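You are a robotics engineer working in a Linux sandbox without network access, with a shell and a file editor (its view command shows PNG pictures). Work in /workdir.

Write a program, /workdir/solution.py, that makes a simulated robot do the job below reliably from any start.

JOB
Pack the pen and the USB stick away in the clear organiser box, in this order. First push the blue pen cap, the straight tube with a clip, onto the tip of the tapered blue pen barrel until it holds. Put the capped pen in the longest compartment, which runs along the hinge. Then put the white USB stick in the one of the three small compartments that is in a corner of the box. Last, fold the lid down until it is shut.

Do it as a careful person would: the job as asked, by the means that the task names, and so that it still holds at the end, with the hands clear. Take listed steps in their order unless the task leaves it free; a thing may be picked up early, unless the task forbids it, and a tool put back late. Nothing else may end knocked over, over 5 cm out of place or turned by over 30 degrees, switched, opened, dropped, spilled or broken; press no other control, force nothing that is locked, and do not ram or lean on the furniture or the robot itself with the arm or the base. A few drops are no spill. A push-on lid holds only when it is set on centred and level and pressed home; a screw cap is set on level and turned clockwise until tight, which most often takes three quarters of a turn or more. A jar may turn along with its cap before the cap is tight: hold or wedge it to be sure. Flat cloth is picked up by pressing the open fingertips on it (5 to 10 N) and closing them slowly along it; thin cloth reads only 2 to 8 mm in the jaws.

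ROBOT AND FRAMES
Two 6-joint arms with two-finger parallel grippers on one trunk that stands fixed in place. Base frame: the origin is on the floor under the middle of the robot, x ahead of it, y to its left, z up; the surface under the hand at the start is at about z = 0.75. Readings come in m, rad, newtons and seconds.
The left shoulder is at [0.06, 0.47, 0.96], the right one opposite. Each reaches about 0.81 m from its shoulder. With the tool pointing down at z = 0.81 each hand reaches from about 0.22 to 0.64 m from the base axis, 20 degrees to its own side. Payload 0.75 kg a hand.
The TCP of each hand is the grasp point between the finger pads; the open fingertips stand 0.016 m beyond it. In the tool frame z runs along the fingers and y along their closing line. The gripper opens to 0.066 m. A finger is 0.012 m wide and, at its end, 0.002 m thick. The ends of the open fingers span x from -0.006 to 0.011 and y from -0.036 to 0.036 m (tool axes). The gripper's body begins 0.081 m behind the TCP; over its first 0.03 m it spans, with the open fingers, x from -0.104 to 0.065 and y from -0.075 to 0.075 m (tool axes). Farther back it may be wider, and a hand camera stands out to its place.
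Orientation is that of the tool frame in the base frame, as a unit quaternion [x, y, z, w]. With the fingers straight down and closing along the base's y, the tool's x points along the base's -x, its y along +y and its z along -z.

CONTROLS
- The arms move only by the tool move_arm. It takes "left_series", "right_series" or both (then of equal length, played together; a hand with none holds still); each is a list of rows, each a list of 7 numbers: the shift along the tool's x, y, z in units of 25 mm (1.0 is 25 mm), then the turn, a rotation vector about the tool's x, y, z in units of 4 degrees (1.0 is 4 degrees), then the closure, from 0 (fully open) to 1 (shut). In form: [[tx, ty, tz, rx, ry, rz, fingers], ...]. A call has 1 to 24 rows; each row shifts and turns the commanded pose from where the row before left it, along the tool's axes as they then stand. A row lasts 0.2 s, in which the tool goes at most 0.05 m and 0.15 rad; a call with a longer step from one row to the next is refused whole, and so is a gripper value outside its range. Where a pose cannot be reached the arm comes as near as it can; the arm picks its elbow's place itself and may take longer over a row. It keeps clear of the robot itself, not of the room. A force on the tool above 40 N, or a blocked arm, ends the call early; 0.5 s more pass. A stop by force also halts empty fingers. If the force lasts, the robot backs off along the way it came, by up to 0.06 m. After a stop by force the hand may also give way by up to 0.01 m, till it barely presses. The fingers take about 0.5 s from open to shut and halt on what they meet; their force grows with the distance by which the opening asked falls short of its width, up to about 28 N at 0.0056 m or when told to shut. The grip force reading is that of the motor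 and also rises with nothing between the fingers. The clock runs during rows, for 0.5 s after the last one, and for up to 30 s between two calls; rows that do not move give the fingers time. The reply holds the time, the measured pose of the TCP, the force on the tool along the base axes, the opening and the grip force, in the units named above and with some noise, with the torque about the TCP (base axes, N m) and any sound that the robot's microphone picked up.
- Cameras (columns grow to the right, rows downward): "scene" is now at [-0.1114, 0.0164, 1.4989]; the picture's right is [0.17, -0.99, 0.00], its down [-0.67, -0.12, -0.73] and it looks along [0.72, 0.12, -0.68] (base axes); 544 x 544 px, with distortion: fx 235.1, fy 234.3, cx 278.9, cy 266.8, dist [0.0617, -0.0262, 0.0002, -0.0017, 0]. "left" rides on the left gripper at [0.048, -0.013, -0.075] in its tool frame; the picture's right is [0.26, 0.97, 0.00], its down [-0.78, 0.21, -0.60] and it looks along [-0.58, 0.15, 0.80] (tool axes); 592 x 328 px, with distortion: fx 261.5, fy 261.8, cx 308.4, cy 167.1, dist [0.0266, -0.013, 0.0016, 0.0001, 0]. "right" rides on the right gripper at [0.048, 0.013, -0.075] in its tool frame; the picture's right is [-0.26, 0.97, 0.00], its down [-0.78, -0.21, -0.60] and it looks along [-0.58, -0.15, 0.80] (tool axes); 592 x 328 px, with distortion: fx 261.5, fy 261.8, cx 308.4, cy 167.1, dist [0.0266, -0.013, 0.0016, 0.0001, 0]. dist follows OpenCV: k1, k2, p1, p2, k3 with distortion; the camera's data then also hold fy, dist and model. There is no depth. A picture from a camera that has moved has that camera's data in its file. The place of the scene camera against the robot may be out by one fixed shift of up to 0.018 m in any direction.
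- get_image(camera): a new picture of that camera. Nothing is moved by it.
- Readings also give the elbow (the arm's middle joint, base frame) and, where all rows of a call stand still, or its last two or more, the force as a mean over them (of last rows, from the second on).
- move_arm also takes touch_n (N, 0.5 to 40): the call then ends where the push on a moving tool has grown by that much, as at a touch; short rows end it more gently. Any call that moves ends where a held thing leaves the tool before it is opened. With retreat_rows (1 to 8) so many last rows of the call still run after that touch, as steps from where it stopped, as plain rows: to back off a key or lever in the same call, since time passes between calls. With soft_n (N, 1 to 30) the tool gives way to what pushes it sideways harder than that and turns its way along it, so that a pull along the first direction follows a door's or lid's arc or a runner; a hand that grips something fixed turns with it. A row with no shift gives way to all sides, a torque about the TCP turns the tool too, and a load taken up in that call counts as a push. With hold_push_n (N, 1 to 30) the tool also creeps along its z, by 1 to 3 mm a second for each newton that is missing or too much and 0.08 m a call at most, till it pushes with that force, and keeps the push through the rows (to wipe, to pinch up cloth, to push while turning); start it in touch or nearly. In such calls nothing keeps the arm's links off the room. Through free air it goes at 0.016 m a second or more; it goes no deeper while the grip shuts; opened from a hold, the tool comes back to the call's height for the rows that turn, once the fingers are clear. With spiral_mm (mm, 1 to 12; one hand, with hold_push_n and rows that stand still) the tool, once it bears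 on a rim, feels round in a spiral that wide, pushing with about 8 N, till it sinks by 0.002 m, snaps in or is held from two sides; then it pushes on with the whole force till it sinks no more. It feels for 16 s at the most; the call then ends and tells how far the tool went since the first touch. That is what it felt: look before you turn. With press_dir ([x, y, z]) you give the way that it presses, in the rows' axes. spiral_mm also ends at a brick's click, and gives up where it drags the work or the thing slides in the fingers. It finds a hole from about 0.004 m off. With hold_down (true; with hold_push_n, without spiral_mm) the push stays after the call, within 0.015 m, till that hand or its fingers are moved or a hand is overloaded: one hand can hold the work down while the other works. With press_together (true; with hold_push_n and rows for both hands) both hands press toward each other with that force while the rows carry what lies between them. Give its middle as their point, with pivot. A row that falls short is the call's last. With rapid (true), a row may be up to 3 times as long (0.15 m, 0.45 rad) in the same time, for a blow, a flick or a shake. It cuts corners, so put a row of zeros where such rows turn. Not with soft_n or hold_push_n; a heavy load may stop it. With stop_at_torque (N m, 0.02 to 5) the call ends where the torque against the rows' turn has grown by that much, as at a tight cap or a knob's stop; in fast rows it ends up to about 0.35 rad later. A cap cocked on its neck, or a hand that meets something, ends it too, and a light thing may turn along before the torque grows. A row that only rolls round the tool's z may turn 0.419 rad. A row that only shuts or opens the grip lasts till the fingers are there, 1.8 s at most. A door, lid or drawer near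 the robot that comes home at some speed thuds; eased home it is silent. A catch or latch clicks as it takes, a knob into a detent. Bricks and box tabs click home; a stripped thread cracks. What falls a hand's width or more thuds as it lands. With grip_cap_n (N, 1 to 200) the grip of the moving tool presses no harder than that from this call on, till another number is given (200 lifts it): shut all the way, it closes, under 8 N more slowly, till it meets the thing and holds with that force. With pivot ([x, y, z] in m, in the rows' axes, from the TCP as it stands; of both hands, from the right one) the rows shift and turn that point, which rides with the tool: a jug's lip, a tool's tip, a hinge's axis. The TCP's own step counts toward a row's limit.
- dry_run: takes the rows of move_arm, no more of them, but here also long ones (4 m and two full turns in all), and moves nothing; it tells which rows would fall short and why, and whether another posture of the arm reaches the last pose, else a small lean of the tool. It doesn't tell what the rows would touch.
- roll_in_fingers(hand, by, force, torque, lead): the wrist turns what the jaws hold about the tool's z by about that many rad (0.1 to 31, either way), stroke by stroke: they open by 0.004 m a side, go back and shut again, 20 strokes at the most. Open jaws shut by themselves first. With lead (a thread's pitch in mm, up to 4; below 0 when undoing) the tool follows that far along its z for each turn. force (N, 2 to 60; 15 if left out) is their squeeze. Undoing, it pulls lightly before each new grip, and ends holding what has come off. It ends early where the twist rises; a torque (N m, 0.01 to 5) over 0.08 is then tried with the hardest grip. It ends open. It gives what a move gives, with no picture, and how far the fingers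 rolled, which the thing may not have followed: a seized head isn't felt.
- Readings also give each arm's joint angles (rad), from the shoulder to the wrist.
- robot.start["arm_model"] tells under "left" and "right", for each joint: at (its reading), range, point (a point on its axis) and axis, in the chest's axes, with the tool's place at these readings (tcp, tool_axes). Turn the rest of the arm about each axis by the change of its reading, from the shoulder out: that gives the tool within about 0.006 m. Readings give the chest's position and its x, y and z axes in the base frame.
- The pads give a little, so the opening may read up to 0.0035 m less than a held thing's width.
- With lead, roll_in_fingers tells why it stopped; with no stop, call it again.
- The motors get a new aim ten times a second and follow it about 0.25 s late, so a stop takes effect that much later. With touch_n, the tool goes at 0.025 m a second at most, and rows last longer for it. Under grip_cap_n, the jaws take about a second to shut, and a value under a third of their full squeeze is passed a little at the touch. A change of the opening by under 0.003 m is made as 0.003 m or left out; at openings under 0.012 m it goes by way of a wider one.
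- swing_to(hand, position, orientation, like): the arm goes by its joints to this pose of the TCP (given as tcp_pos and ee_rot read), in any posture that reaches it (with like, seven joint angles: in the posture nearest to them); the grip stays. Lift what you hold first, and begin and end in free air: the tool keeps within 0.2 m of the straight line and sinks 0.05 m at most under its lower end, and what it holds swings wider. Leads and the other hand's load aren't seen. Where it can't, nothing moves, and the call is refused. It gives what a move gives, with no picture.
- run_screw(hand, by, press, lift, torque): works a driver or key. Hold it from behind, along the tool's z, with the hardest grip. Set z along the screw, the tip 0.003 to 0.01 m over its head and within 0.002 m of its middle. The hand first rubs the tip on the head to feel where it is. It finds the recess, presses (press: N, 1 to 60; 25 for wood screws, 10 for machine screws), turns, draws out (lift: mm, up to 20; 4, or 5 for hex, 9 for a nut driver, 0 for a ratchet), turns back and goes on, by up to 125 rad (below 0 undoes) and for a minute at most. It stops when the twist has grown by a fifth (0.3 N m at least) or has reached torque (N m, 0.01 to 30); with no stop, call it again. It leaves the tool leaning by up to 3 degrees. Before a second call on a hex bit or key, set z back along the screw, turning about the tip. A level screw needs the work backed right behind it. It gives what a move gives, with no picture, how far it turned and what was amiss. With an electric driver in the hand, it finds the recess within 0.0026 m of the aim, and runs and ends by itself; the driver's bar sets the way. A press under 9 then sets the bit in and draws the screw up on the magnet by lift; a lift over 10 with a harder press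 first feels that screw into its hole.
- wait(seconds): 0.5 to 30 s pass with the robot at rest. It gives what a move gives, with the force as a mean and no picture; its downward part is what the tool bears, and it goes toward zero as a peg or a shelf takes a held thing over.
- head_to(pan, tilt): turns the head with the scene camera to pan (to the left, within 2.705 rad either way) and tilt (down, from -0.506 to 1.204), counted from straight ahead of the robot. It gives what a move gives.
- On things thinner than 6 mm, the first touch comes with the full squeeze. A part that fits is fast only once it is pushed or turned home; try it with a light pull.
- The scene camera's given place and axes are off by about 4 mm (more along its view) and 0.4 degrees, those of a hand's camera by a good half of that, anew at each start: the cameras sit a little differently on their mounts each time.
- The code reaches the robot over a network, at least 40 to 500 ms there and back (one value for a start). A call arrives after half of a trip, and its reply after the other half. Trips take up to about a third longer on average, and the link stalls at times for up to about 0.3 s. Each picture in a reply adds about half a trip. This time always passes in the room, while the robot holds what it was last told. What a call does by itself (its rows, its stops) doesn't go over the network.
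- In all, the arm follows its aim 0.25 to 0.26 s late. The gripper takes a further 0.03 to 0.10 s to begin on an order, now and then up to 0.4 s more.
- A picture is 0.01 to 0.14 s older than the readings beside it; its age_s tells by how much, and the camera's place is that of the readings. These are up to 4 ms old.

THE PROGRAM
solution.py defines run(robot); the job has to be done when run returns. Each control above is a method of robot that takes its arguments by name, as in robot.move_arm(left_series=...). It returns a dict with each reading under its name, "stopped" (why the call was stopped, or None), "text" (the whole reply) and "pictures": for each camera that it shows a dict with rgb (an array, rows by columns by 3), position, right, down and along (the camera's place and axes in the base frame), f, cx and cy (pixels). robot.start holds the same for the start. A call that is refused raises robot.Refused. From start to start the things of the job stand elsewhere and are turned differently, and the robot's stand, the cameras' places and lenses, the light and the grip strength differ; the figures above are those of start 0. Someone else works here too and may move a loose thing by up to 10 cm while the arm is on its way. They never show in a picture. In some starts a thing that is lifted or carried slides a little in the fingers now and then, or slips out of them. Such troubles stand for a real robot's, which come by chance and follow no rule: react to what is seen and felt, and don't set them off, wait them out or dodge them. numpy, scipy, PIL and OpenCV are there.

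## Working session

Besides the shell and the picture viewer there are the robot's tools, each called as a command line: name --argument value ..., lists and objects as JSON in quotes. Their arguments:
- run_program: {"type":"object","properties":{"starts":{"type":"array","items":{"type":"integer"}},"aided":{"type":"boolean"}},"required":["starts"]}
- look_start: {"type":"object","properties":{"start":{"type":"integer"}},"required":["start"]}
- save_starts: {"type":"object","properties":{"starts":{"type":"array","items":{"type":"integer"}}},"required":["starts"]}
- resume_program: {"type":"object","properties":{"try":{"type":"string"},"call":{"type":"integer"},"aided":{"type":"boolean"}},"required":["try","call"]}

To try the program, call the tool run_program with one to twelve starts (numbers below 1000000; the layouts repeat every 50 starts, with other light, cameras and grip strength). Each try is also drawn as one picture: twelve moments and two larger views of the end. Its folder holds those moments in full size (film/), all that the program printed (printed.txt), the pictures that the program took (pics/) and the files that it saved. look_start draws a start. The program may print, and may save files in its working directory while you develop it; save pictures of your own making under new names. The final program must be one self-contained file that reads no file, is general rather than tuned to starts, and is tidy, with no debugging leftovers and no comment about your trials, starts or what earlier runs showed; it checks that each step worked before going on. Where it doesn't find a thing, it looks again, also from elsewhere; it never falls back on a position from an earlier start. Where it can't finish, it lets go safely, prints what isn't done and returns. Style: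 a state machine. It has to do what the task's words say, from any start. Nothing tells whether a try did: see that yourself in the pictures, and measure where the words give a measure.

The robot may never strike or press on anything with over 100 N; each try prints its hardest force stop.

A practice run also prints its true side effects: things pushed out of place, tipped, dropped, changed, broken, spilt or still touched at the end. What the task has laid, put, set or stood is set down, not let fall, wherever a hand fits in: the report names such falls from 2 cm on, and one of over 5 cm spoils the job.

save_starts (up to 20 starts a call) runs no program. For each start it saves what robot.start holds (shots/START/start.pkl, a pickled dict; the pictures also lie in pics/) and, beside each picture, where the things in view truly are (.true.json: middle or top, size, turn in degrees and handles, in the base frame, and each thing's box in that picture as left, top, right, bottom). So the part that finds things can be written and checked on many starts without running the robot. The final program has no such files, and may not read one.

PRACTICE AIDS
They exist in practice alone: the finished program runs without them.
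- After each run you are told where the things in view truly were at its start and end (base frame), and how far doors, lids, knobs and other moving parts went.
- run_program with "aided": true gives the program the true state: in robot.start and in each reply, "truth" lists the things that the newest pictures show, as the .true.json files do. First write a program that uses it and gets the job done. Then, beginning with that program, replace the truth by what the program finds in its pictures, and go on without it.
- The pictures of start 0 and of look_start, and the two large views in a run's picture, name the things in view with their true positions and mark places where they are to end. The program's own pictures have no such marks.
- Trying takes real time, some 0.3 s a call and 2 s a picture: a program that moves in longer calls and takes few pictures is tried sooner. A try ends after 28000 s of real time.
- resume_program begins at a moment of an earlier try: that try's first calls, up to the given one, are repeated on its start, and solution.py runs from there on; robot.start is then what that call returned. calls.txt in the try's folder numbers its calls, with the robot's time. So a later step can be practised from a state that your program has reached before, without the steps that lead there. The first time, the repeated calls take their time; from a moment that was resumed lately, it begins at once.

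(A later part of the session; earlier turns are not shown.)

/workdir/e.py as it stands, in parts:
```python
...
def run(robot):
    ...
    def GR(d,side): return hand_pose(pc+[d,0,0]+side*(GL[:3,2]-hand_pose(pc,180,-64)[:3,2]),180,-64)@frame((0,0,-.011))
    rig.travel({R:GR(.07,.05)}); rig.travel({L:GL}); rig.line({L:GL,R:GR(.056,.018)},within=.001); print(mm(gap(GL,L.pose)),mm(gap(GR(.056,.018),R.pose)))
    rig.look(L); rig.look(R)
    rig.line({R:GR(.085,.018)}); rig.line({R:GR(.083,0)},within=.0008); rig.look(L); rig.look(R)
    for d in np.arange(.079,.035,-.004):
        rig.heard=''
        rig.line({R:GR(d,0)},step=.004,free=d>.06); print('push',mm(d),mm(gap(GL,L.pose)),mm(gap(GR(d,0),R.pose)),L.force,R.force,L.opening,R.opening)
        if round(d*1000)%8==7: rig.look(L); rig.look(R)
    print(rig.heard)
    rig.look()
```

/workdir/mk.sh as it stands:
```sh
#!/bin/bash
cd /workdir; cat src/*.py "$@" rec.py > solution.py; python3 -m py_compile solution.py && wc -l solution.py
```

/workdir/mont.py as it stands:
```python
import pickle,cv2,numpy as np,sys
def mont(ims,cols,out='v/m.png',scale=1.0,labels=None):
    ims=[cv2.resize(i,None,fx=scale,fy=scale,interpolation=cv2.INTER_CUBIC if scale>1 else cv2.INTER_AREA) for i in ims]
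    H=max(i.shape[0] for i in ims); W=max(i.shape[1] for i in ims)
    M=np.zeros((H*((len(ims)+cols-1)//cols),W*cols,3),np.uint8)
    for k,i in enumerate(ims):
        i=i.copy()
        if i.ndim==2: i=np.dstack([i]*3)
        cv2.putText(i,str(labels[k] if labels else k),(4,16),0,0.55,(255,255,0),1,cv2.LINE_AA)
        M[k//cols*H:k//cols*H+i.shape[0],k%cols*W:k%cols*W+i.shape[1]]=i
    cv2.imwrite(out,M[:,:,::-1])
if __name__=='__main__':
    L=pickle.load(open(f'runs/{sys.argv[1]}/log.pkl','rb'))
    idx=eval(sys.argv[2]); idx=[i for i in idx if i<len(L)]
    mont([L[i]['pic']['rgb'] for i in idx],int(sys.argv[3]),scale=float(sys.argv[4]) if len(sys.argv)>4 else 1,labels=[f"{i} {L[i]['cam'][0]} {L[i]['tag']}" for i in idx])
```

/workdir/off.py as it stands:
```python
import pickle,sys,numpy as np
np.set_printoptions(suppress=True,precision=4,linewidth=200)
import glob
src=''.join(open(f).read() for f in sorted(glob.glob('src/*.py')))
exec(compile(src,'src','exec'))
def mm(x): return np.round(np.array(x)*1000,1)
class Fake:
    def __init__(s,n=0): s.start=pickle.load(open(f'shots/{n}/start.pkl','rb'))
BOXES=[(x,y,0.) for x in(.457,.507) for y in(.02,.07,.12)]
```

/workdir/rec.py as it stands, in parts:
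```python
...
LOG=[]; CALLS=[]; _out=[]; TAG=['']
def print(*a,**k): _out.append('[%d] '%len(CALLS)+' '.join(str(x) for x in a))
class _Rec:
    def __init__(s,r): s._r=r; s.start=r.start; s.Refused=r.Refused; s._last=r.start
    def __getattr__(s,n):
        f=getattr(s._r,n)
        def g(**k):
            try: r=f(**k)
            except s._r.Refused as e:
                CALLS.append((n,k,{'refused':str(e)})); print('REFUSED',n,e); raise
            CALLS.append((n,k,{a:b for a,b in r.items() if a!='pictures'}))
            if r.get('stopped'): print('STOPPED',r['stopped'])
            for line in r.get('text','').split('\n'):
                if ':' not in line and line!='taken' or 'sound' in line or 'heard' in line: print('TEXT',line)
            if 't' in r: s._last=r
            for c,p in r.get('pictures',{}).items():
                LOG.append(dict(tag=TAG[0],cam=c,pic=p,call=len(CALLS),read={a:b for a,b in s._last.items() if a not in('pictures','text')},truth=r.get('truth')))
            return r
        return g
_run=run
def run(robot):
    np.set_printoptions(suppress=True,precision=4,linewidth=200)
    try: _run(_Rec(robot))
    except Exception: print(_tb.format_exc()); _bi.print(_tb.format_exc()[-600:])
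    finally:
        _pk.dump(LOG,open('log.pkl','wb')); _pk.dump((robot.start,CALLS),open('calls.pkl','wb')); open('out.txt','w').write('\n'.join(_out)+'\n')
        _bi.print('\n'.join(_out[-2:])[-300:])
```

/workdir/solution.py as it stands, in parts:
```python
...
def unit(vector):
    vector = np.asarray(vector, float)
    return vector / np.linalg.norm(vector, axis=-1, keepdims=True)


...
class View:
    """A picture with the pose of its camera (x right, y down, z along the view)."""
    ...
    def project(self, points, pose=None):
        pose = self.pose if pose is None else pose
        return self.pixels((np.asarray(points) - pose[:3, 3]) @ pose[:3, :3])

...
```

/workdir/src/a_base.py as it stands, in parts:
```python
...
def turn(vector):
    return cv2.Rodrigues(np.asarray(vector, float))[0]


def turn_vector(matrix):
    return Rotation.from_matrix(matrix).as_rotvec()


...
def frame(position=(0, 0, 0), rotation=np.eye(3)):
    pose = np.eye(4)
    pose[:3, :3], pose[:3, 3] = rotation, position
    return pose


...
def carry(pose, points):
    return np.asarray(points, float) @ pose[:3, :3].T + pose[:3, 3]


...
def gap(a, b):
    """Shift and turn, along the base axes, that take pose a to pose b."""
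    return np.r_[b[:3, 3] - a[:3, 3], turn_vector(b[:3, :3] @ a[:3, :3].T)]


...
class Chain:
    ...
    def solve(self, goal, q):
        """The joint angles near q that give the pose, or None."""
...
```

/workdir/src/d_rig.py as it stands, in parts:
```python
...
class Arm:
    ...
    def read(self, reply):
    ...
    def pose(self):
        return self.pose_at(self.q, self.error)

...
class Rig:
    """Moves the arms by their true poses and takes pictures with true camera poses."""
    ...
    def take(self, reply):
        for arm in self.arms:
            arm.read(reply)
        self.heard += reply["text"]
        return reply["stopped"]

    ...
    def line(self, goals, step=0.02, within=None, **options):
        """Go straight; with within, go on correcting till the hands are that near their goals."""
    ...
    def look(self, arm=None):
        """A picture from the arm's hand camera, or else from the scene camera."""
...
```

View /workdir/v/m.png

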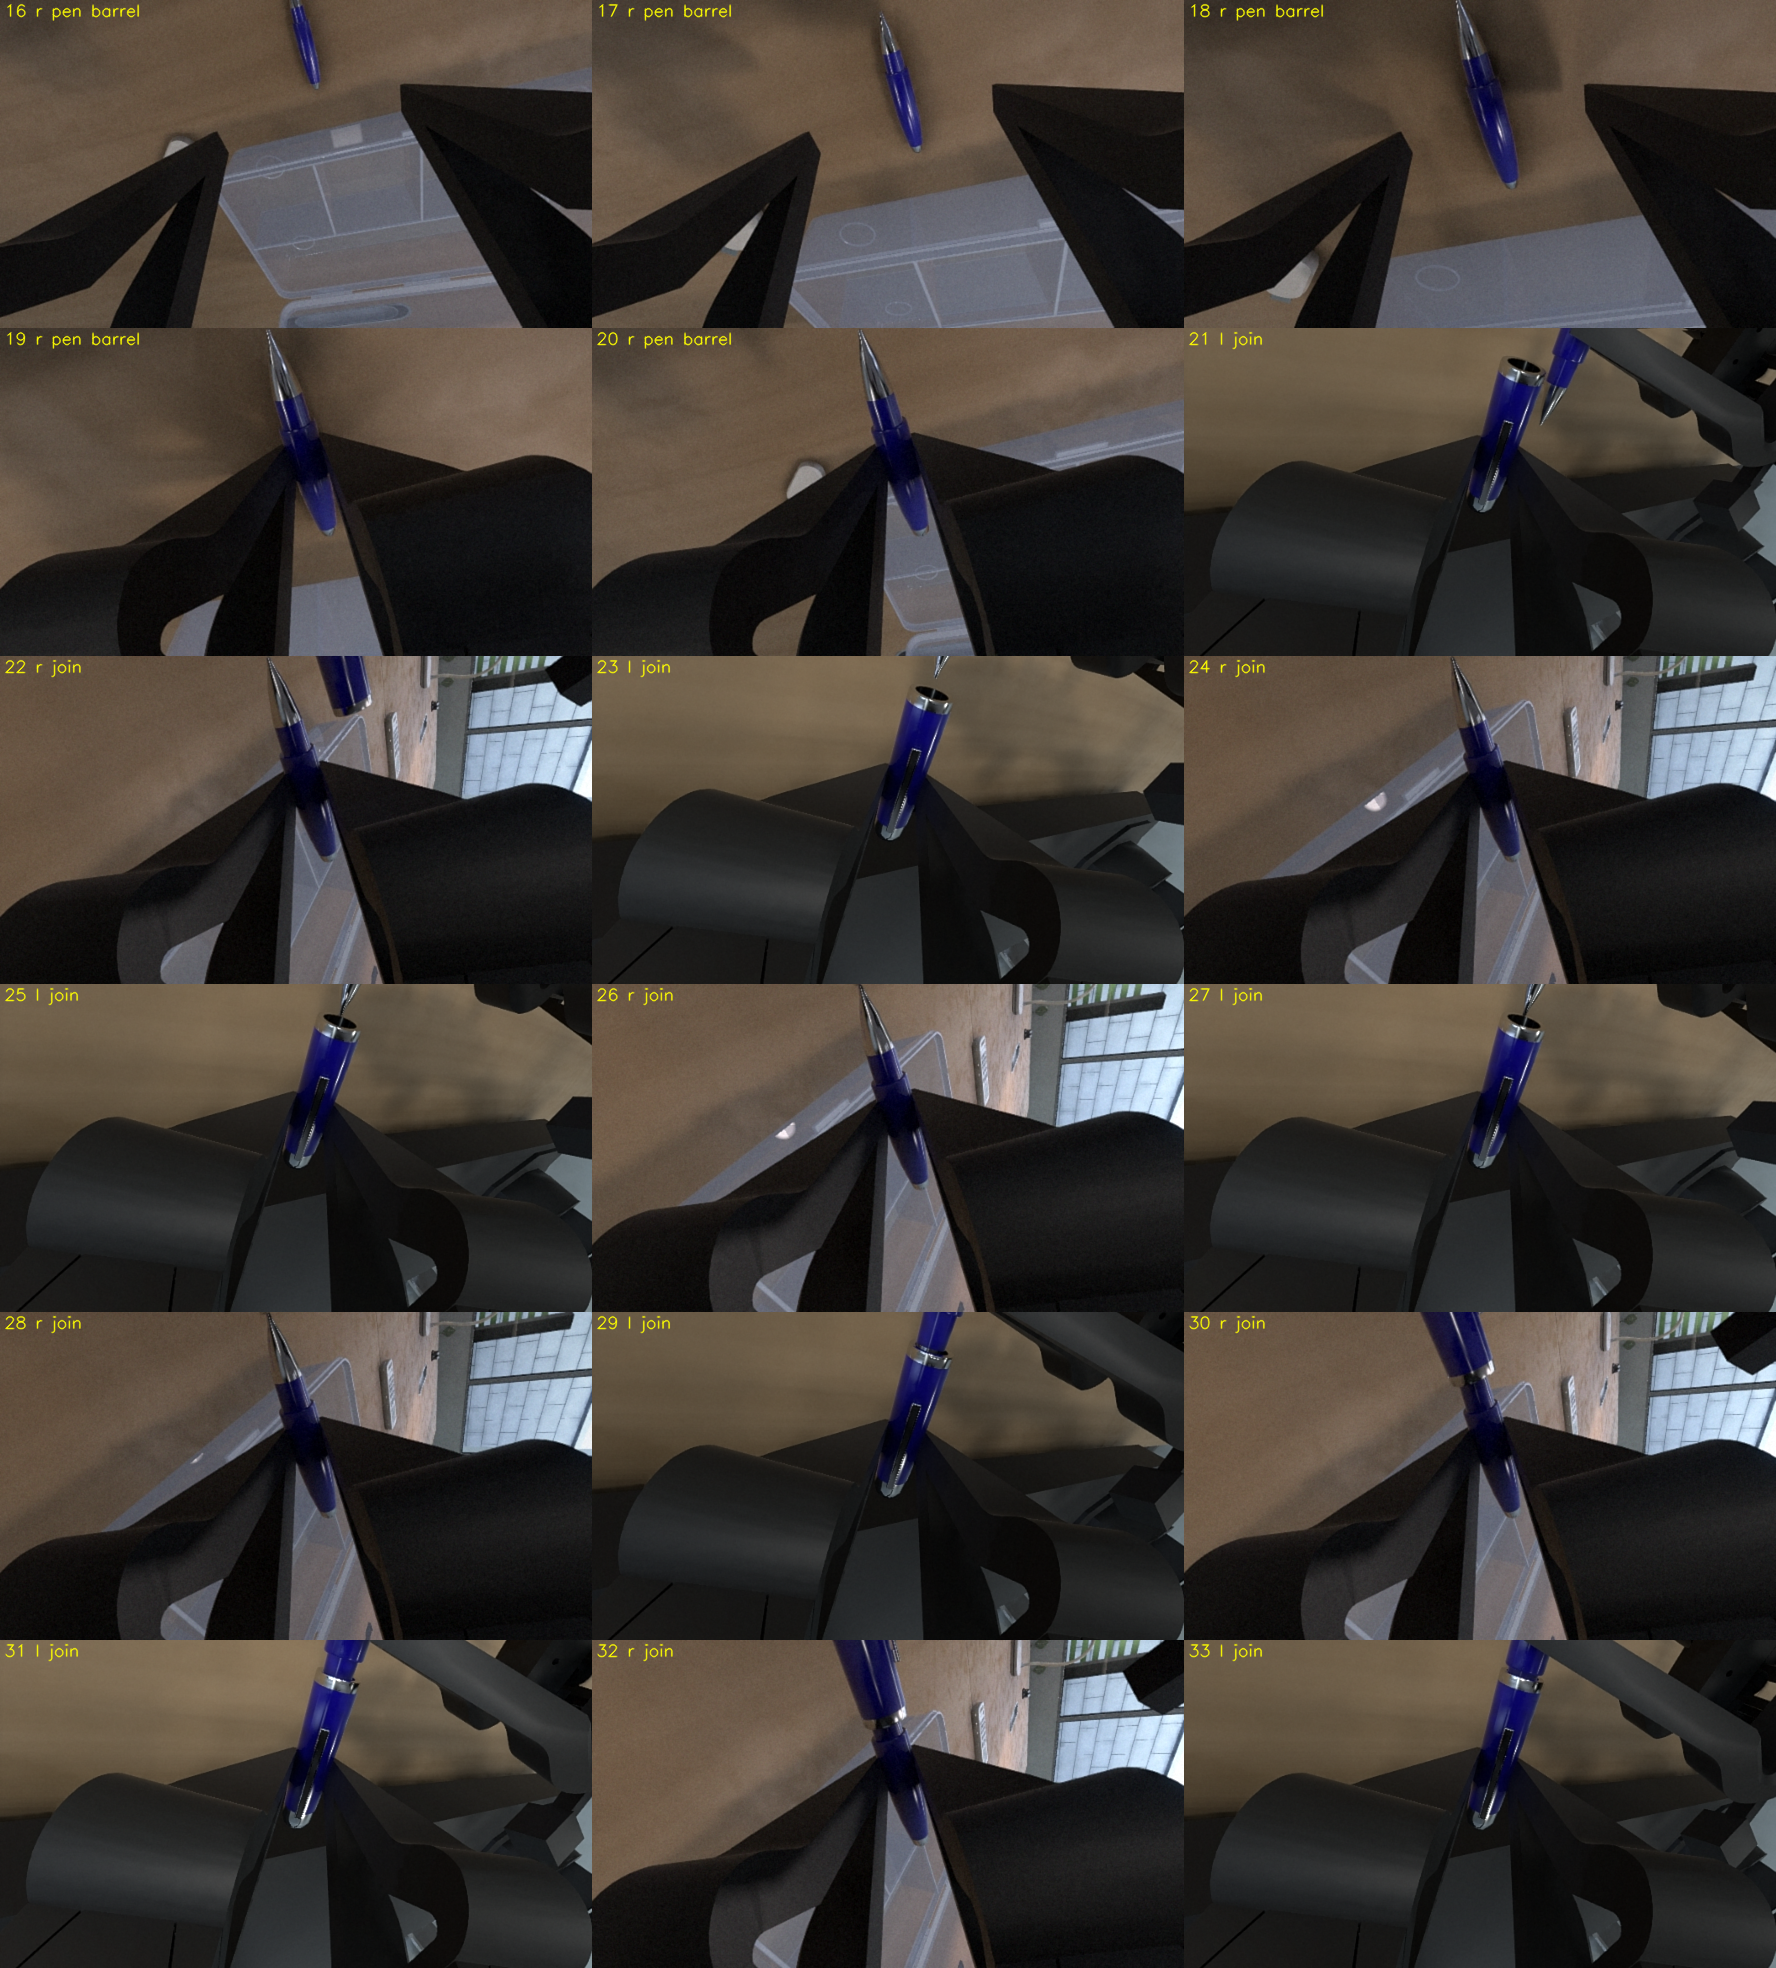

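```bash
cd /workdir && cat > t3.py <<'E'
from off import *
start,C=pickle.load(open('runs/008_start0/calls.pkl','rb'))
L=pickle.load(open('runs/008_start0/log.pkl','rb'))
for i in(14,15,19,20,21,22,23,25,27,29,31,33,35,36):
    print(i,[(t['name'],t['centre'],{k:v for k,v in t.items() if k not in('name','centre','size')}) for t in L[i]['truth'] if 'pen' in t['name']])
# replay commands
F=Fake(); F.start=start; rig=Rig(F)
for arm in rig.arms:
    cmd=None; D=[];T=[]
    for n,k,r in C:
        if n=='swing_to' and k['hand']==arm.name: cmd=frame(k['position'],Rotation.from_quat(k['orientation']).as_matrix())
        if n=='move_arm' and arm.name+'_series' in k and cmd is not None:
            for row in k[arm.name+'_series']: cmd=cmd@frame(np.array(row[:3])*.025,turn(np.radians(np.array(row[3:6])*4)))
        if 't' in r and cmd is not None and n=='move_arm':
            arm.read(r); qa=arm.chain.solve(cmd,arm.q)
            links=arm.chain.links(arm.q); pose=links[-1]@arm.chain.tool
            axes=[l[:3,:3]@a for l,a in zip(links,arm.chain.axes)]; pts=[carry(l,p) for l,p in zip(links,arm.chain.points)]
            J=np.vstack([np.cross(axes,pose[:3,3]-pts).T,np.transpose(axes)])
            T.append(-J.T@np.r_[arm.force,r[arm.name+'_torque']]); D.append(qa-arm.q)
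    D=np.array(D);T=np.array(T)
    for j in range(6):
        p=np.polyfit(D[:,j],T[:,j],1); print(arm.name,j,p,'res',np.std(T[:,j]-np.polyval(p,D[:,j])).round(3),'range',mm([D[:,j].min(),D[:,j].max()]))
    print(mm(D[-11:])); print(T[-11:].round(2))
E
python3 t3.py
```

```text
14 [('pen barrel', [0.29, 0.0, 0.756], {'yaw': -90.0, 'tilt': 90, 'foot_top_z': [0.75, 0.762]}), ('pen cap', [0.259, 0.149, 0.758], {'yaw': -90.0, 'tilt': 91, 'foot_top_z': [0.75, 0.767]})]
15 [('pen barrel', [0.29, 0.0, 0.756], {'yaw': -90.0, 'tilt': 90, 'foot_top_z': [0.75, 0.762]}), ('pen cap', [0.258, 0.19, 0.877], {'yaw': -90.0, 'tilt': 91, 'foot_top_z': [0.868, 0.886]})]
19 [('pen barrel', [0.291, 0.001, 0.756], {'yaw': -90.0, 'tilt': 90, 'foot_top_z': [0.75, 0.762]}), ('pen cap', [0.271, 0.2, 0.894], {'yaw': -90.0, 'tilt': 93, 'foot_top_z': [0.883, 0.904]})]
20 [('pen barrel', [0.292, -0.039, 0.877], {'yaw': -90.0, 'tilt': 90, 'foot_top_z': [0.87, 0.883]}), ('pen cap', [0.271, 0.2, 0.894], {'yaw': -90.0, 'tilt': 93, 'foot_top_z': [0.884, 0.904]})]
21 [('pen barrel', [0.317, 0.017, 0.857], {'yaw': -90.0, 'tilt': 90, 'foot_top_z': [0.848, 0.865]}), ('pen cap', [0.272, 0.041, 0.865], {'yaw': -90.0, 'tilt': 95, 'foot_top_z': [0.852, 0.878]})]
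22 [('pen barrel', [0.317, 0.017, 0.857], {'yaw': -90.0, 'tilt': 90, 'foot_top_z': [0.849, 0.865]}), ('pen cap', [0.272, 0.041, 0.865], {'yaw': -90.0, 'tilt': 95, 'foot_top_z': [0.852, 0.878]})]
23 [('pen barrel', [0.343, 0.041, 0.864], {'yaw': -90.0, 'tilt': 90, 'foot_top_z': [0.856, 0.872]}), ('pen cap', [0.271, 0.042, 0.866], {'yaw': -90.0, 'tilt': 95, 'foot_top_z': [0.853, 0.879]})]
25 [('pen barrel', [0.341, 0.041, 0.864], {'yaw': -90.0, 'tilt': 90, 'foot_top_z': [0.856, 0.872]}), ('pen cap', [0.271, 0.042, 0.866], {'yaw': -90.0, 'tilt': 95, 'foot_top_z': [0.853, 0.879]})]
27 [('pen barrel', [0.337, 0.039, 0.864], {'yaw': -90.0, 'tilt': 90, 'foot_top_z': [0.856, 0.872]}), ('pen cap', [0.267, 0.041, 0.866], {'yaw': -90.0, 'tilt': 95, 'foot_top_z': [0.853, 0.879]})]
29 [('pen barrel', [0.321, 0.043, 0.867], {'yaw': -90.0, 'tilt': 90, 'foot_top_z': [0.859, 0.875]}), ('pen cap', [0.268, 0.042, 0.866], {'yaw': -90.0, 'tilt': 94, 'foot_top_z': [0.854, 0.879]})]
31 [('pen barrel', [0.316, 0.042, 0.865], {'yaw': -90.0, 'tilt': 90, 'foot_top_z': [0.857, 0.873]}), ('pen cap', [0.268, 0.042, 0.866], {'yaw': -90.0, 'tilt': 90, 'foot_top_z': [0.856, 0.877]})]
33 [('pen barrel', [0.312, 0.041, 0.865], {'yaw': -90.0, 'tilt': 90, 'foot_top_z': [0.857, 0.873]}), ('pen cap', [0.267, 0.042, 0.867], {'yaw': -90.0, 'tilt': 90, 'foot_top_z': [0.856, 0.877]})]
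35 [('pen barrel', [0.309, 0.039, 0.865], {'yaw': -92.0, 'tilt': 90, 'foot_top_z': [0.857, 0.873]}), ('pen cap', [0.264, 0.04, 0.867], {'yaw': -90.0, 'tilt': 90, 'foot_top_z': [0.856, 0.877]})]
36 [('pen barrel', [0.309, 0.039, 0.865], {'yaw': -92.0, 'tilt': 90, 'foot_top_z': [0.857, 0.873]}), ('pen cap', [0.264, 0.04, 0.867], {'yaw': -90.0, 'tilt': 90, 'foot_top_z': [0.856, 0.877]})]
left 0 [92.3772 -0.0845] res 0.506 range [-12.4   5.7]
left 1 [66.5857  0.4559] res 0.765 range [-41.7   4.1]
left 2 [308.1013   2.1845] res 1.176 range [-15.7   5.7]
left 3 [ 2.1539 -0.0551] res 0.166 range [-8.6 14. ]
left 4 [31.7607  0.8423] res 1.258 range [-11.1   9.1]
left 5 [-1.0455  0.0021] res 0.051 range [-13.9   7.2]
[[ -0.6 -35.4  -2.2  10.6   0.1 -12.1]
 [ -4.3 -34.5  -2.7  11.8   0.3 -12.6]
 [ -7.8 -34.4  -3.3   8.1  -1.3 -11.4]
 [ -4.9 -33.4  -3.6   8.1  -2.3 -12.8]
 [ -4.7 -33.   -3.8   8.1  -2.5 -12.8]
 [ -4.8 -32.6  -4.4   8.   -2.2 -12.7]
 [ -4.7 -32.2  -4.7   8.1  -2.4 -12.7]
 [ -5.4 -31.8  -5.4   7.7  -2.3 -10.9]
 [ -6.6 -31.7  -6.3   7.2  -1.5  -9.4]
 [-11.5 -32.1  -4.4   5.1  -4.8  -9.4]
 [-12.4 -31.4  -5.2   5.   -4.8  -8.2]]
[[ 0.33 -2.02  1.59  0.02  1.54  0.05]
 [-0.7  -1.34  1.51 -0.18  1.24  0.06]
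 [-0.39 -1.41  1.37 -0.14  1.23  0.05]
 [-0.29 -2.    0.74 -0.3   0.88 -0.16]
 [-0.52 -2.05  1.41 -0.36  1.15 -0.11]
 [-0.31 -2.23  0.73 -0.2   0.84 -0.05]
 [ 0.2  -2.12  0.63 -0.15  0.86 -0.1 ]
 [-1.01 -1.77  0.42 -0.19  0.61  0.04]
 [-0.89 -2.07  0.32 -0.14  0.64  0.05]
 [-2.26 -2.27 -0.02 -0.41  0.31  0.04]
 [-1.64 -1.7   0.25 -0.36  0.48 -0.01]]
right 0 [203.3929  -0.0416] res 0.862 range [-5.4 23. ]
right 1 [82.3768  1.3456] res 1.616 range [-47.5   3.1]
right 2 [212.4199   2.0581] res 2.149 range [-23.1  12.3]
right 3 [-18.5859  -0.0995] res 0.438 range [-12.1  21.2]
right 4 [67.1977  1.0391] res 1.778 range [-12.6  14.8]
right 5 [ 2.1505 -0.0008] res 0.053 range [-21.1  12.5]
[[ 10.1 -47.5   6.9  21.2 -11.6 -13. ]
 [ 12.6 -43.9   4.9  14.9   2.1 -12.9]
 [ 18.4 -41.4   2.    1.4  14.8  -4.3]
 [ 14.1 -38.8   2.3   7.7   2.2  -8.1]
 [ 11.2 -37.2   4.5  12.   -7.1 -14.4]
 [ 10.3 -35.5   6.9   8.8  -9.7 -10.6]
 [ 10.2 -35.6   8.6  16.1  -3.  -21.1]
 [ 10.2 -35.7   3.   -1.4   4.7  -4.6]
 [ 15.1 -38.8   7.5  -5.2  -5.9  -3.1]
 [ 20.9 -37.6   7.8  -4.3  -8.3  -4. ]
 [ 23.  -37.3   7.8  -4.5  -1.9  -9.4]]
[[ 2.9  -3.67  1.85 -0.48  2.06  0.14]
 [ 3.48 -3.66  2.08 -0.68  2.15  0.03]
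 [ 4.24 -3.56  2.27 -0.83  3.01  0.02]
 [ 3.66 -2.45  2.6  -0.94  2.57 -0.03]
 [ 3.24 -2.09  2.78 -0.9   1.64  0.  ]
 [ 2.78 -2.14  2.65 -0.98  1.45 -0.1 ]
 [ 3.15 -2.49  2.38 -0.83  1.62 -0.02]
 [ 2.2  -2.79  2.31 -0.97  2.03 -0.17]
 [ 3.51 -2.39  2.46 -0.89  1.58 -0.01]
 [ 4.09 -1.95  3.43 -1.21  1.74 -0.04]
 [ 5.43 -2.46  2.79 -1.13  2.11 -0.02]]
```

```bash
cd /workdir && tail -5 runs/008_start0/calls.txt | cut -c1-200; head -3 runs/008_start0/calls.txt | cut -c1-200; ls runs/008_start0; python3 - <<'E'
import pickle
s,C=pickle.load(open('/workdir/runs/008_start0/calls.pkl','rb'))
print(len(C)); print(C[114][2]['text']); print(C[114][2].keys())
E
python3 mont.py 008_start0 "[14,15,21,23,35,36]" 2 1.5
```

```text
114 128.8 s move_arm
115 130.0 s move_arm
116 130.1 s get_image
117 130.3 s get_image
118 130.4 s get_image
1 0.8 s swing_to
2 1.6 s swing_to
3 4.0 s move_arm
calls.pkl
calls.txt
film
film.png
log.pkl
out.txt
pics
printed.txt
solution.py
118
t: 130.0
left_tcp_pos: [0.258, 0.0455, 0.8747]
left_ee_rot: [0.971, 0.006, 0.005, 0.24]
left_ft_force: [-1.3, -6.0, -5.1]
left_torque: [-0.24, -0.18, 0.1]
left_opening: 0.0131
left_grip_force: 28.2
left_joint angles: [1.038, 0.293, 0.0, 1.916, 0.449, 0.545, -2.433]
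left_elbow: [0.1329, 0.3459, 1.23]
right_tcp_pos: [0.294, 0.0351, 0.8636]
right_ee_rot: [-0.016, 0.855, 0.519, -0.011]
right_ft_force: [15.5, 8.9, -7.7]
right_torque: [0.35, 0.2, 0.31]
right_opening: 0.0109
right_grip_force: 27.9
right_joint angles: [0.937, 0.562, 0.0, 1.862, 1.948, 0.637, -0.808]
right_elbow: [0.185, -0.301, 1.1819]
right joints allow a turn about the tool's z of: [3.84, -2.269]
chest position: [0.0, 0.0001, 0.9599]
chest axes: [[1.0, 0.0, 0.0], [0.0, 1.0, 0.0], [0.0, 0.0, 1.0]]
head pan, tilt: [0.002, 0.899]
dict_keys(['stopped', 'text', 't', 'left_tcp_pos', 'left_ee_rot', 'left_ft_force', 'left_torque', 'left_opening', 'left_grip_force', 'left_joint angles', 'left_elbow', 'right_tcp_pos', 'right_ee_rot', 'right_ft_force', 'right_torque', 'right_opening', 'right_grip_force', 'right_joint angles', 'right_elbow', "right joints allow a turn about the tool's z of", 'chest position', 'chest axes', 'head pan, tilt', 'truth'])
```

View /workdir/v/m.png

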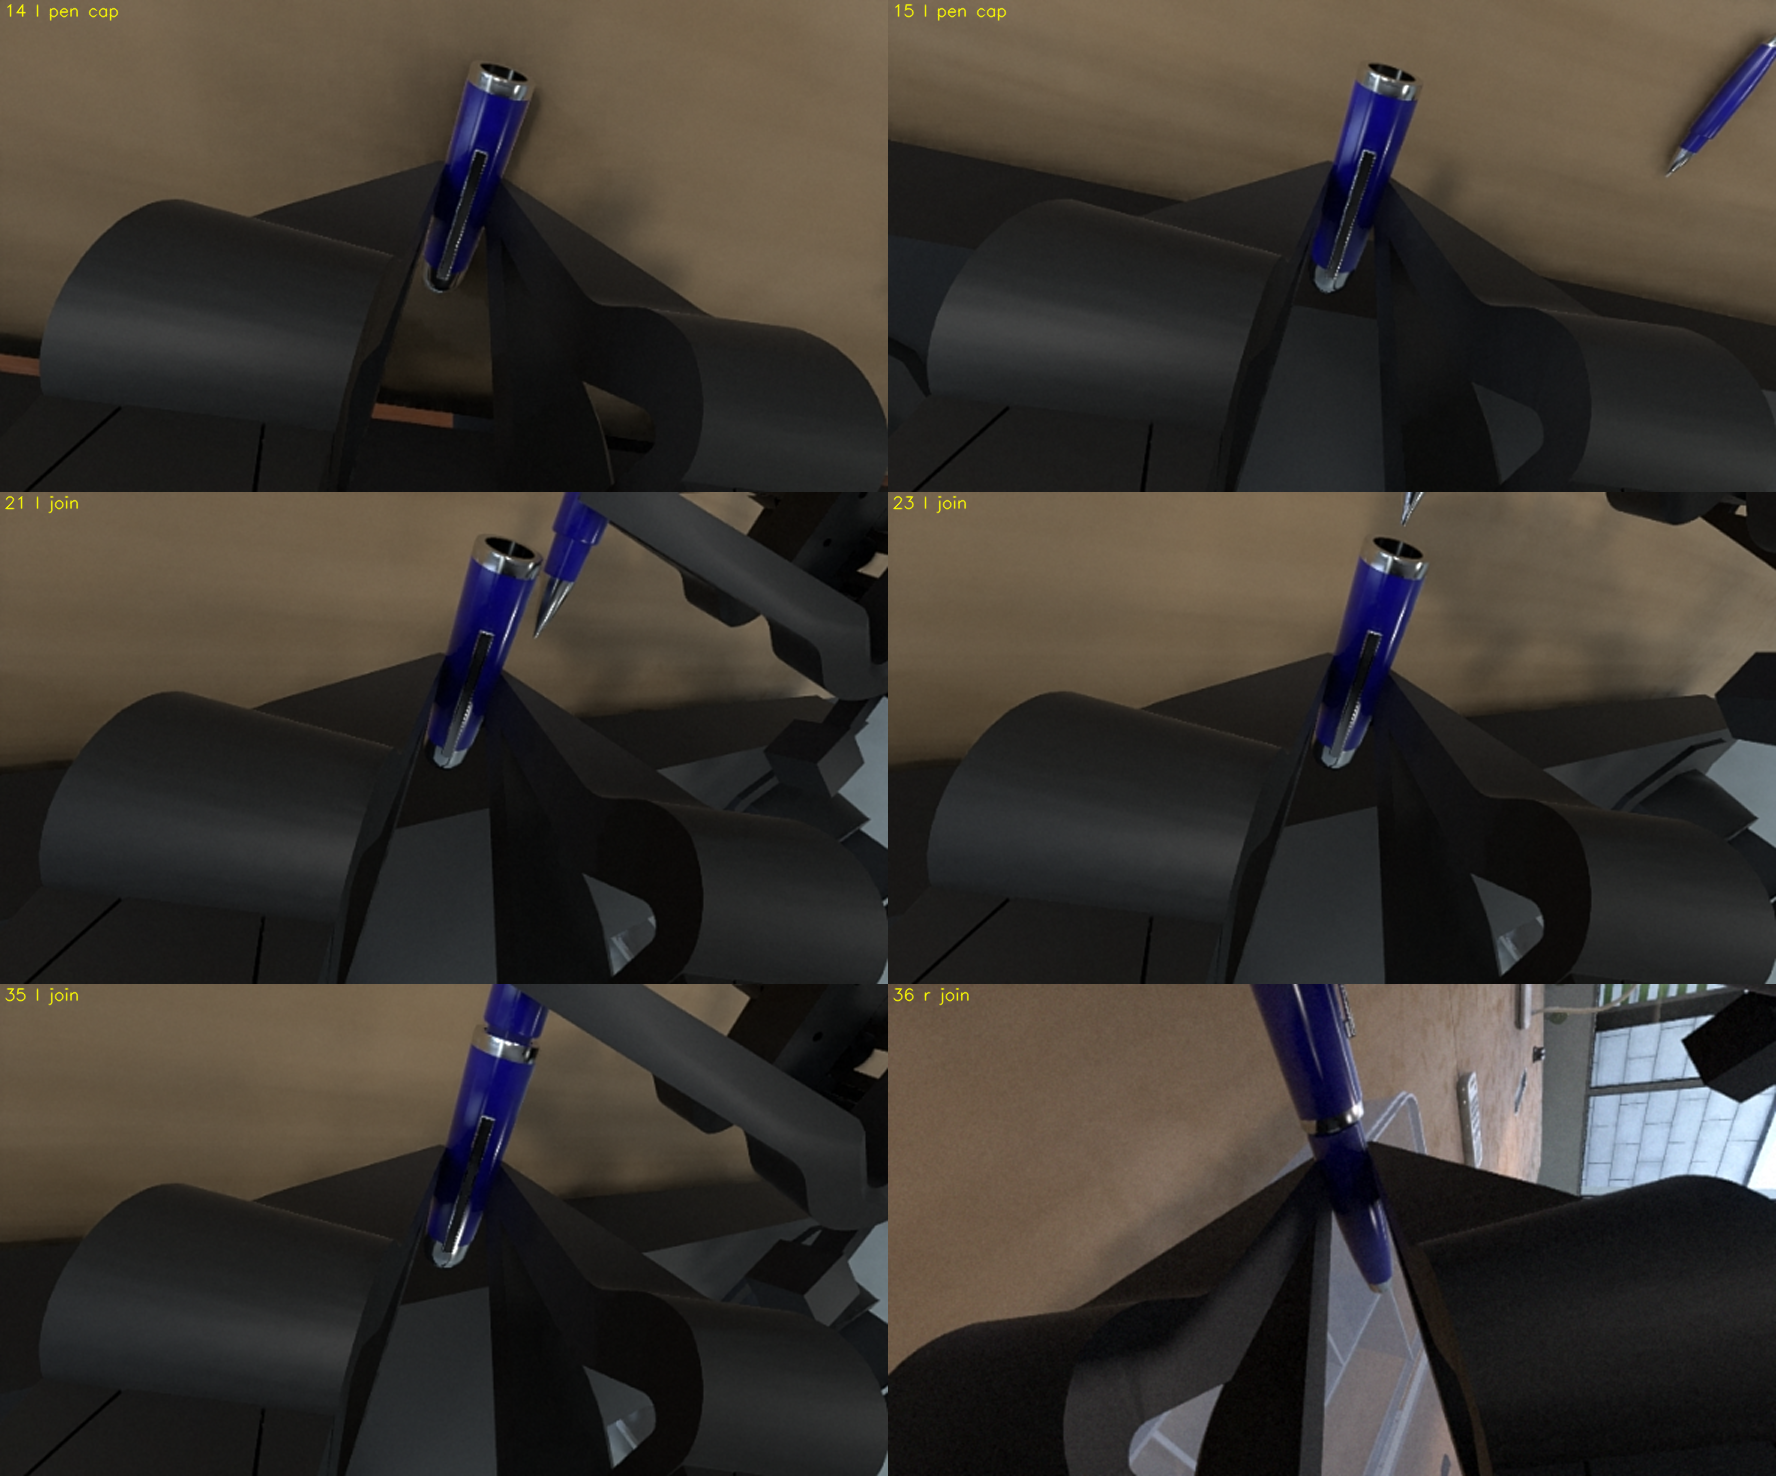

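```bash
cd /workdir && python3 - <<'E'
s=open('rec.py').read()
s=s.replace("""    def __init__(s,r): s._r=r; s.start=r.start; s.Refused=r.Refused; s._last=r.start
""","""    def __init__(s,r):
        s._r=r; s.start=r.start; s.Refused=r.Refused; s._old=[]
        if 'RESUME' in globals():
            s.start,s._old=_pk.load(open('/workdir/runs/%s/calls.pkl'%RESUME[0],'rb')); s._old=s._old[:RESUME[1]]
            s._pics=_pk.load(open('/workdir/runs/%s/log.pkl'%RESUME[0],'rb'))
        s._last=s.start
    def _call(s,n,k):
        i=len(CALLS)
        if i>=len(s._old): return getattr(s._r,n)(**k)
        assert s._old[i][0]==n,(i,n,s._old[i][0])
        if 'refused' in s._old[i][2]: raise s.Refused(s._old[i][2]['refused'])
        return dict(s._old[i][2],pictures={l['cam']:l['pic'] for l in s._pics if l['call']==i+1})
""").replace("        f=getattr(s._r,n)\n","").replace("r=f(**k)","r=s._call(n,k)")
s=s.replace("try: _run(_Rec(robot))","rec=_Rec(robot)\n    try: _run(rec)").replace("(robot.start,CALLS)","(rec.start,CALLS)")
s=s.replace("if ':' not in line and line!='taken' or 'sound' in line or 'heard' in line:","if not line.startswith(('t:','left_','right_','chest','head','left joints','right joints','taken')):")
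open('rec.py','w').write(s)
s=open('e.py').read()
s=s.replace("""    print(rig.heard)
    rig.look()
""","""    K=np.array([200,300,300,100,100,50.])
    def jac(arm):
        links=arm.chain.links(arm.q); pose=links[-1]@arm.chain.tool
        axes=[l[:3,:3]@a for l,a in zip(links,arm.chain.axes)]; pts=[carry(l,p) for l,p in zip(links,arm.chain.points)]
        return np.cross(axes,pose[:3,3]+pose[:3,2]*.01-pts).T
    base={a:a.aim.copy() for a in rig.arms}; P0={a:a.pose for a in rig.arms}; Q0={a:a.q for a in rig.arms}
    per={a:jac(a).T@[a.side,0,0] for a in rig.arms}; print('per',per.values())
    def raw(aims):
        ser={}
        for a,aim in aims.items():
            step=np.linalg.inv(a.chain.pose(a.aim))@a.chain.pose(aim); a.aim=aim
            ser[a.name+'_series']=[[*(step[:3,3]/.025).tolist(),*(np.degrees(turn_vector(step[:3,:3]))/4).tolist(),1.0]]+[[0]*6+[1.0]]*2
        rig.take(robot.move_arm(**ser))
    for F in (3,6,9,12,15,18,21,24,12,0,-6,-10,-14):
        raw({a:base[a]+per[a]*F/K for a in rig.arms})
        print('F',F,mm(gap(P0[L],L.pose)),mm(gap(P0[R],R.pose)),L.force,R.force)
        print('     ',mm(L.aim-L.q),mm(R.aim-R.q))
        if F%6==0 or F<0: rig.look(L); rig.look(R)
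""")
s+="RESUME=('008_start0',117)\n"
open('e.py','w').write(s)
E
./mk.sh e.py
```

```text
595 solution.py
```

resume_program --try "008_start0" --call 117 --aided true

```text
start 0: the program ran to its end; ended at 153 s after 31 calls; force stops 0; side effects: pen barrel is still touched; pen cap is still touched; picture: runs/009_start0/film.png
truly, at the start (base frame, m): pen barrel middle [0.29, 0.0, 0.756], turned -90.0 degrees; organiser's long back compartment top [0.504, 0.018, 0.752], turned -90.0 degrees; wide USB stick middle [0.364, -0.149, 0.755], turned -48.0 degrees; organiser's right small compartment top [0.411, -0.056, 0.752], turned -90.0 degrees; organiser lid middle [0.564, 0.07, 0.904], turned to 86.0 degrees (shut 0.0, open 191.0); organiser latch middle [0.543, 0.07, 1.01], turned to 26.0 degrees (shut 0.0, open 80.0); pen cap middle [0.259, 0.15, 0.758], turned -90.0 degrees; organiser box middle [0.457, 0.07, 0.777], turned -90.0 degrees
truly, at the end (base frame, m): pen barrel middle [0.324, 0.032, 0.867], turned -92.0 degrees; organiser's long back compartment top [0.504, 0.018, 0.752], turned -90.0 degrees; wide USB stick middle [0.364, -0.149, 0.755], turned -48.0 degrees; organiser lid middle [0.564, 0.07, 0.904], turned to 86.0 degrees (shut 0.0, open 191.0); pen cap middle [0.249, 0.039, 0.866], turned -91.0 degrees; organiser box middle [0.457, 0.07, 0.777], turned -90.0 degrees
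truly, parts that move: organiser lid turns from 0 (shut) to 191 (open) degrees: 86 at the start, 86 to 86 on the way, 86 at the end; organiser latch turns from 0 (shut) to 80 (open) degrees: 26 at the start, 26 to 26 on the way, 26 at the end
[146] F -14 [-10.1  -1.3   0.1   3.6   9.8 -19.1] [  9.1  -6.1   1.8  -8.1 -10.6 -23.2] [ 5.5 -8.6 -3.4] [-1.8 -1.9 -2.8]
[146]       [  0.4 -24.3  -2.8   7.8   9.2  -5. ] [  2.7 -28.6  -8.7   6.7  -7.3  -3.9]
```

```bash
cd /workdir && sed -n '/per/,$p' runs/009_start0/out.txt | cut -c1-200; python3 - <<'E'
import pickle,numpy as np
from mont import mont
L=pickle.load(open('/workdir/runs/009_start0/log.pkl','rb'))
ims=[];lab=[]
for i,l in enumerate(L):
    if i>=35:
        if l['cam']=='left': print(i,l['call'],[(t['centre'],t['yaw'],t['tilt']) for t in l['truth'] if 'pen' in t['name']])
        ims.append(l['pic']['rgb'][:220,230:400]); lab.append(f"{i} {l['call']}")
mont(ims[0::2]+ims[1::2],len(ims)//2,labels=lab[0::2]+lab[1::2],scale=1.1)
E
```

```text
[117] per dict_values([array([-0.4293, -0.0477, -0.1848, -0.0704, -0.1601,  0.    ]), array([ 0.5139,  0.0598,  0.1914, -0.0892,  0.147 , -0.0001])])
[118] F 3 [-1.6  0.4  0.1  1.8  3.4 -3. ] [-1.5  0.1  0.3 -2.  -2.5  0.7] [-8.9 -1.2 -6.2] [13.7 10.2 -6.5]
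[118]       [-20.4 -30.1  -8.6   1.3 -13.8  -7.2] [ 27.1 -33.6   6.3 -10.1   6.4  -5.9]
[119] F 6 [-1.7  0.2  0.4  1.7  5.4 -3.6] [-1.8  0.   0.3 -0.5 -5.4  1.1] [-10.5  -1.8  -3.9] [18.1  9.7 -6.4]
[119]       [-26.5 -30.9  -8.8  -2.4 -21.5  -6.3] [ 34.3 -32.5   6.2 -18.1   9.8   1.7]
[122] F 9 [-2.1  0.1  0.7 -0.2  5.4 -3.6] [-2.4 -0.3  0.6 -0.4 -2.7  0.5] [-12.5  -1.3  -4.3] [19.8 10.7 -5.8]
[122]       [-33.5 -30.2 -12.3  -7.5 -24.3  -4.2] [ 41.5 -30.    5.8 -21.1  13.8  -0.7]
[123] TEXT heard: snap
[123] F 12 [-1.5 -0.4  0.9 -2.5  1.5 -2.5] [-2.8 -0.2  1.5  1.   0.6  2.7] [-11.1  -6.4  -1.6] [21.5  9.9 -6. ]
[123]       [-40.4 -30.5 -14.2  -7.9 -24.5  -5.2] [ 49.9 -28.2   8.2 -17.9  15.3  -8.1]
[126] F 15 [-1.5 -0.6  1.2 -4.7  3.4 -3. ] [-3.  -0.5  1.5  0.1  4.5  0.5] [-17.4   1.6  -2.8] [23.3  4.  -6.9]
[126]       [-45.8 -31.1 -15.7 -15.8 -30.1   0.1] [ 57.4 -26.4   8.6 -20.7  20.7 -12.4]
[127] F 18 [-0.8 -0.8  1.3 -4.5 -0.5 -2. ] [-3.1 -0.1  2.   5.2 -4.7  6.4] [-20.2   1.6  -5. ] [23.8  8.6 -5.2]
[127]       [-52.7 -31.6 -16.8 -12.2 -32.5  -4.3] [ 65.5 -27.   10.7 -28.1  19.4   2.8]
[130] F 21 [  1.8  -0.8   2.5 -10.8  -3.    4.9] [-4.4 -0.1  2.4  5.9  2.  10.8] [-21.9   0.2  -3.8] [24.6  3.9 -5.8]
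[130]       [-54.3 -30.4 -18.7 -18.8 -32.2  -1.5] [ 73.4 -25.7  12.6 -21.7  19.1  -8.9]
[131] F 24 [  5.5  -0.4   2.8 -12.4 -11.8  11.4] [-5.7 -0.1  2.8  6.   1.6 15.3] [-18.9  -3.   -3.3] [26.9  6.9 -5.5]
[131]       [-56.5 -31.2 -19.9 -12.6 -29.5  -6.4] [ 80.2 -23.4  12.9 -20.7  21.6 -10. ]
[134] F 12 [  5.9  -0.2   3.  -14.7 -13.3   5.5] [-5.8  0.   2.9  6.   3.8 11.9] [-9.2 -2.5 -3.9] [21.1  5.6 -5.5]
[134]       [-28.4 -28.9 -13.  -10.6 -10.8   7. ] [ 48.  -25.2   4.5 -14.1   6.1 -10.6]
[137] F 0 [ 4.1  0.5  2.  -8.3 -9.3  4.5] [-8.1  1.1  1.7  1.1 -0.7 16. ] [-0.2 -3.6 -3.2] [ 2.8  0.9 -3.3]
[137]       [ -5.3 -27.4  -6.6   3.1   3.5  -0.4] [ 11.3 -28.4  -3.   -3.5  -5.8  -6.8]
[140] TEXT heard: pop
[140] F -6 [-0.5  1.   1.3  1.8  1.  -4.5] [-7.7  0.6  1.1 -6.1 -3.  17. ] [ 0.3 -2.6 -4.7] [-3.2 -1.4 -2.3]
[140]       [  1.5 -26.1  -2.3  10.3  -2.2  -5.6] [ -3.5 -28.4  -5.7  13.1  -8.5 -14.2]
[143] F -10 [ -5.2  -0.3   0.9   1.7   5.4 -11.8] [  1.5  -3.3   0.7 -12.1  -7.6  -4.9] [ 6.1 -8.6 -1.3] [-3.6 -4.6 -3. ]
[143]       [  1.3 -25.1  -2.3   7.7   3.7  -3.8] [  0.6 -28.5  -6.8  14.7  -3.2 -12.7]
[146] F -14 [-10.1  -1.3   0.1   3.6   9.8 -19.1] [  9.1  -6.1   1.8  -8.1 -10.6 -23.2] [ 5.5 -8.6 -3.4] [-1.8 -1.9 -2.8]
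[146]       [  0.4 -24.3  -2.8   7.8   9.2  -5. ] [  2.7 -28.6  -8.7   6.7  -7.3  -3.9]
35 116 [([0.309, 0.039, 0.865], -92.0, 90), ([0.264, 0.04, 0.867], -90.0, 90)]
37 120 [([0.307, 0.039, 0.866], -91.0, 90), ([0.263, 0.041, 0.867], -90.0, 89)]
39 124 [([0.306, 0.039, 0.867], -92.0, 90), ([0.263, 0.04, 0.868], -90.0, 89)]
41 128 [([0.306, 0.039, 0.867], -91.0, 90), ([0.263, 0.039, 0.868], -90.0, 90)]
43 132 [([0.309, 0.039, 0.868], -92.0, 90), ([0.265, 0.04, 0.869], -90.0, 89)]
45 135 [([0.309, 0.039, 0.868], -92.0, 89), ([0.265, 0.04, 0.869], -90.0, 89)]
47 138 [([0.306, 0.04, 0.867], -91.0, 90), ([0.263, 0.041, 0.868], -90.0, 90)]
49 141 [([0.307, 0.039, 0.866], -91.0, 90), ([0.259, 0.041, 0.868], -91.0, 89)]
51 144 [([0.316, 0.035, 0.866], -92.0, 90), ([0.254, 0.04, 0.867], -91.0, 88)]
53 147 [([0.324, 0.032, 0.867], -92.0, 90), ([0.249, 0.039, 0.866], -91.0, 88)]
```

View /workdir/v/m.png

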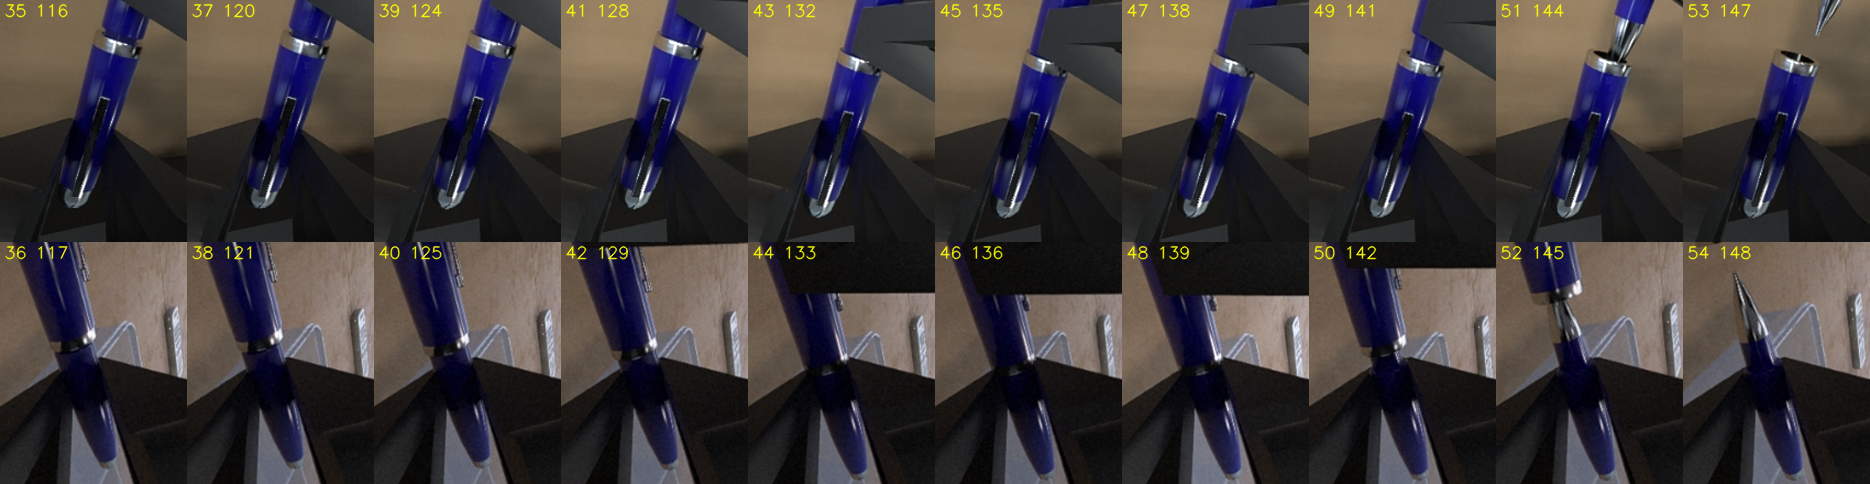

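```bash
cd /workdir && python3 - <<'E'
s=open('rec.py').read()
s=s.replace("_run=run\n","""_look=Rig.look
def _look2(self,arm=None):
    v=_look(self,arm); LOG[-1].update(pose=v.pose,hand=getattr(v,'hand',None)); return v
Rig.look=_look2
_run=run
""")
open('rec.py','w').write(s)
E
cat > replay.py <<'E'
# offline replay of a recorded run with the current solution.py:  python3 replay.py RUN [ncalls]
import sys,os,pickle
run_=sys.argv[1]; n=int(sys.argv[2]) if len(sys.argv)>2 else 10**6
g={}; exec(compile(open('/workdir/solution.py').read(),'solution.py','exec'),g)
g['RESUME']=(run_,n)
class R:
    start=None
    class Refused(Exception): pass
os.makedirs('/workdir/runs/replay',exist_ok=True); os.chdir('/workdir/runs/replay'); g['run'](R())
E
./mk.sh e.py; python3 replay.py 009_start0 >/dev/null; cp runs/replay/log.pkl log9.pkl
cat >> off.py <<'E'
from mont import mont
def vw(l):
    v=View(l['pic']); v.pose=l['pose']; v.hand=l['hand']; return v
def strip(v,c,ax,L=.05,W=.012,res=.0002):
    side=unit(np.cross(ax,c-v.pose[:3,3]))
    s=np.arange(-L,L,res); t=np.arange(-W,W,res)
    P=c+s[None,:,None]*ax+t[:,None,None]*side
    px=v.project(P).astype(np.float32)
    return cv2.remap(v.rgb,px[...,0],px[...,1],cv2.INTER_CUBIC)
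E
cat > t4.py <<'E'
from off import *
L=pickle.load(open('log9.pkl','rb'))
ims=[]
for i,name in((11,'pen cap'),(12,'pen cap'),(13,'pen cap'),(14,'pen cap'),(16,'pen barrel'),(17,'pen barrel'),(18,'pen barrel'),(19,'pen barrel')):
    t=[t for t in L[i]['truth'] if t['name']==name][0]; c=np.array(t['centre'])+[.0012,-.0009,0]
    c[2]=.7568 if 'cap' in name else .756
    v=vw(L[i]); im=strip(v,c,np.array([1.,0,0])); print(i,unit(c-v.pose[:3,3]))
    D=im[...,2]-im[...,:2].mean(2)
    im=np.clip(im*1.6,0,255).astype(np.uint8); im[:6,::25]=255; im[:12,::50]=255; im[:20,250]=255; im[60,:10]=255
    ims+= [im,np.dstack([np.clip(128+D*1.5,0,255).astype(np.uint8)]*3)]
mont(ims,2,scale=1.6)
E
python3 t4.py
```

```text
599 solution.py
11 [-0.2219 -0.0526 -0.9736]
12 [-0.378  -0.0894 -0.9215]
13 [-0.4326 -0.1183 -0.8938]
14 [-0.4816 -0.1426 -0.8647]
16 [ 0.1889 -0.0583 -0.9803]
17 [ 0.3491 -0.0807 -0.9336]
18 [ 0.4135 -0.1106 -0.9038]
19 [ 0.4639 -0.1134 -0.8786]
```

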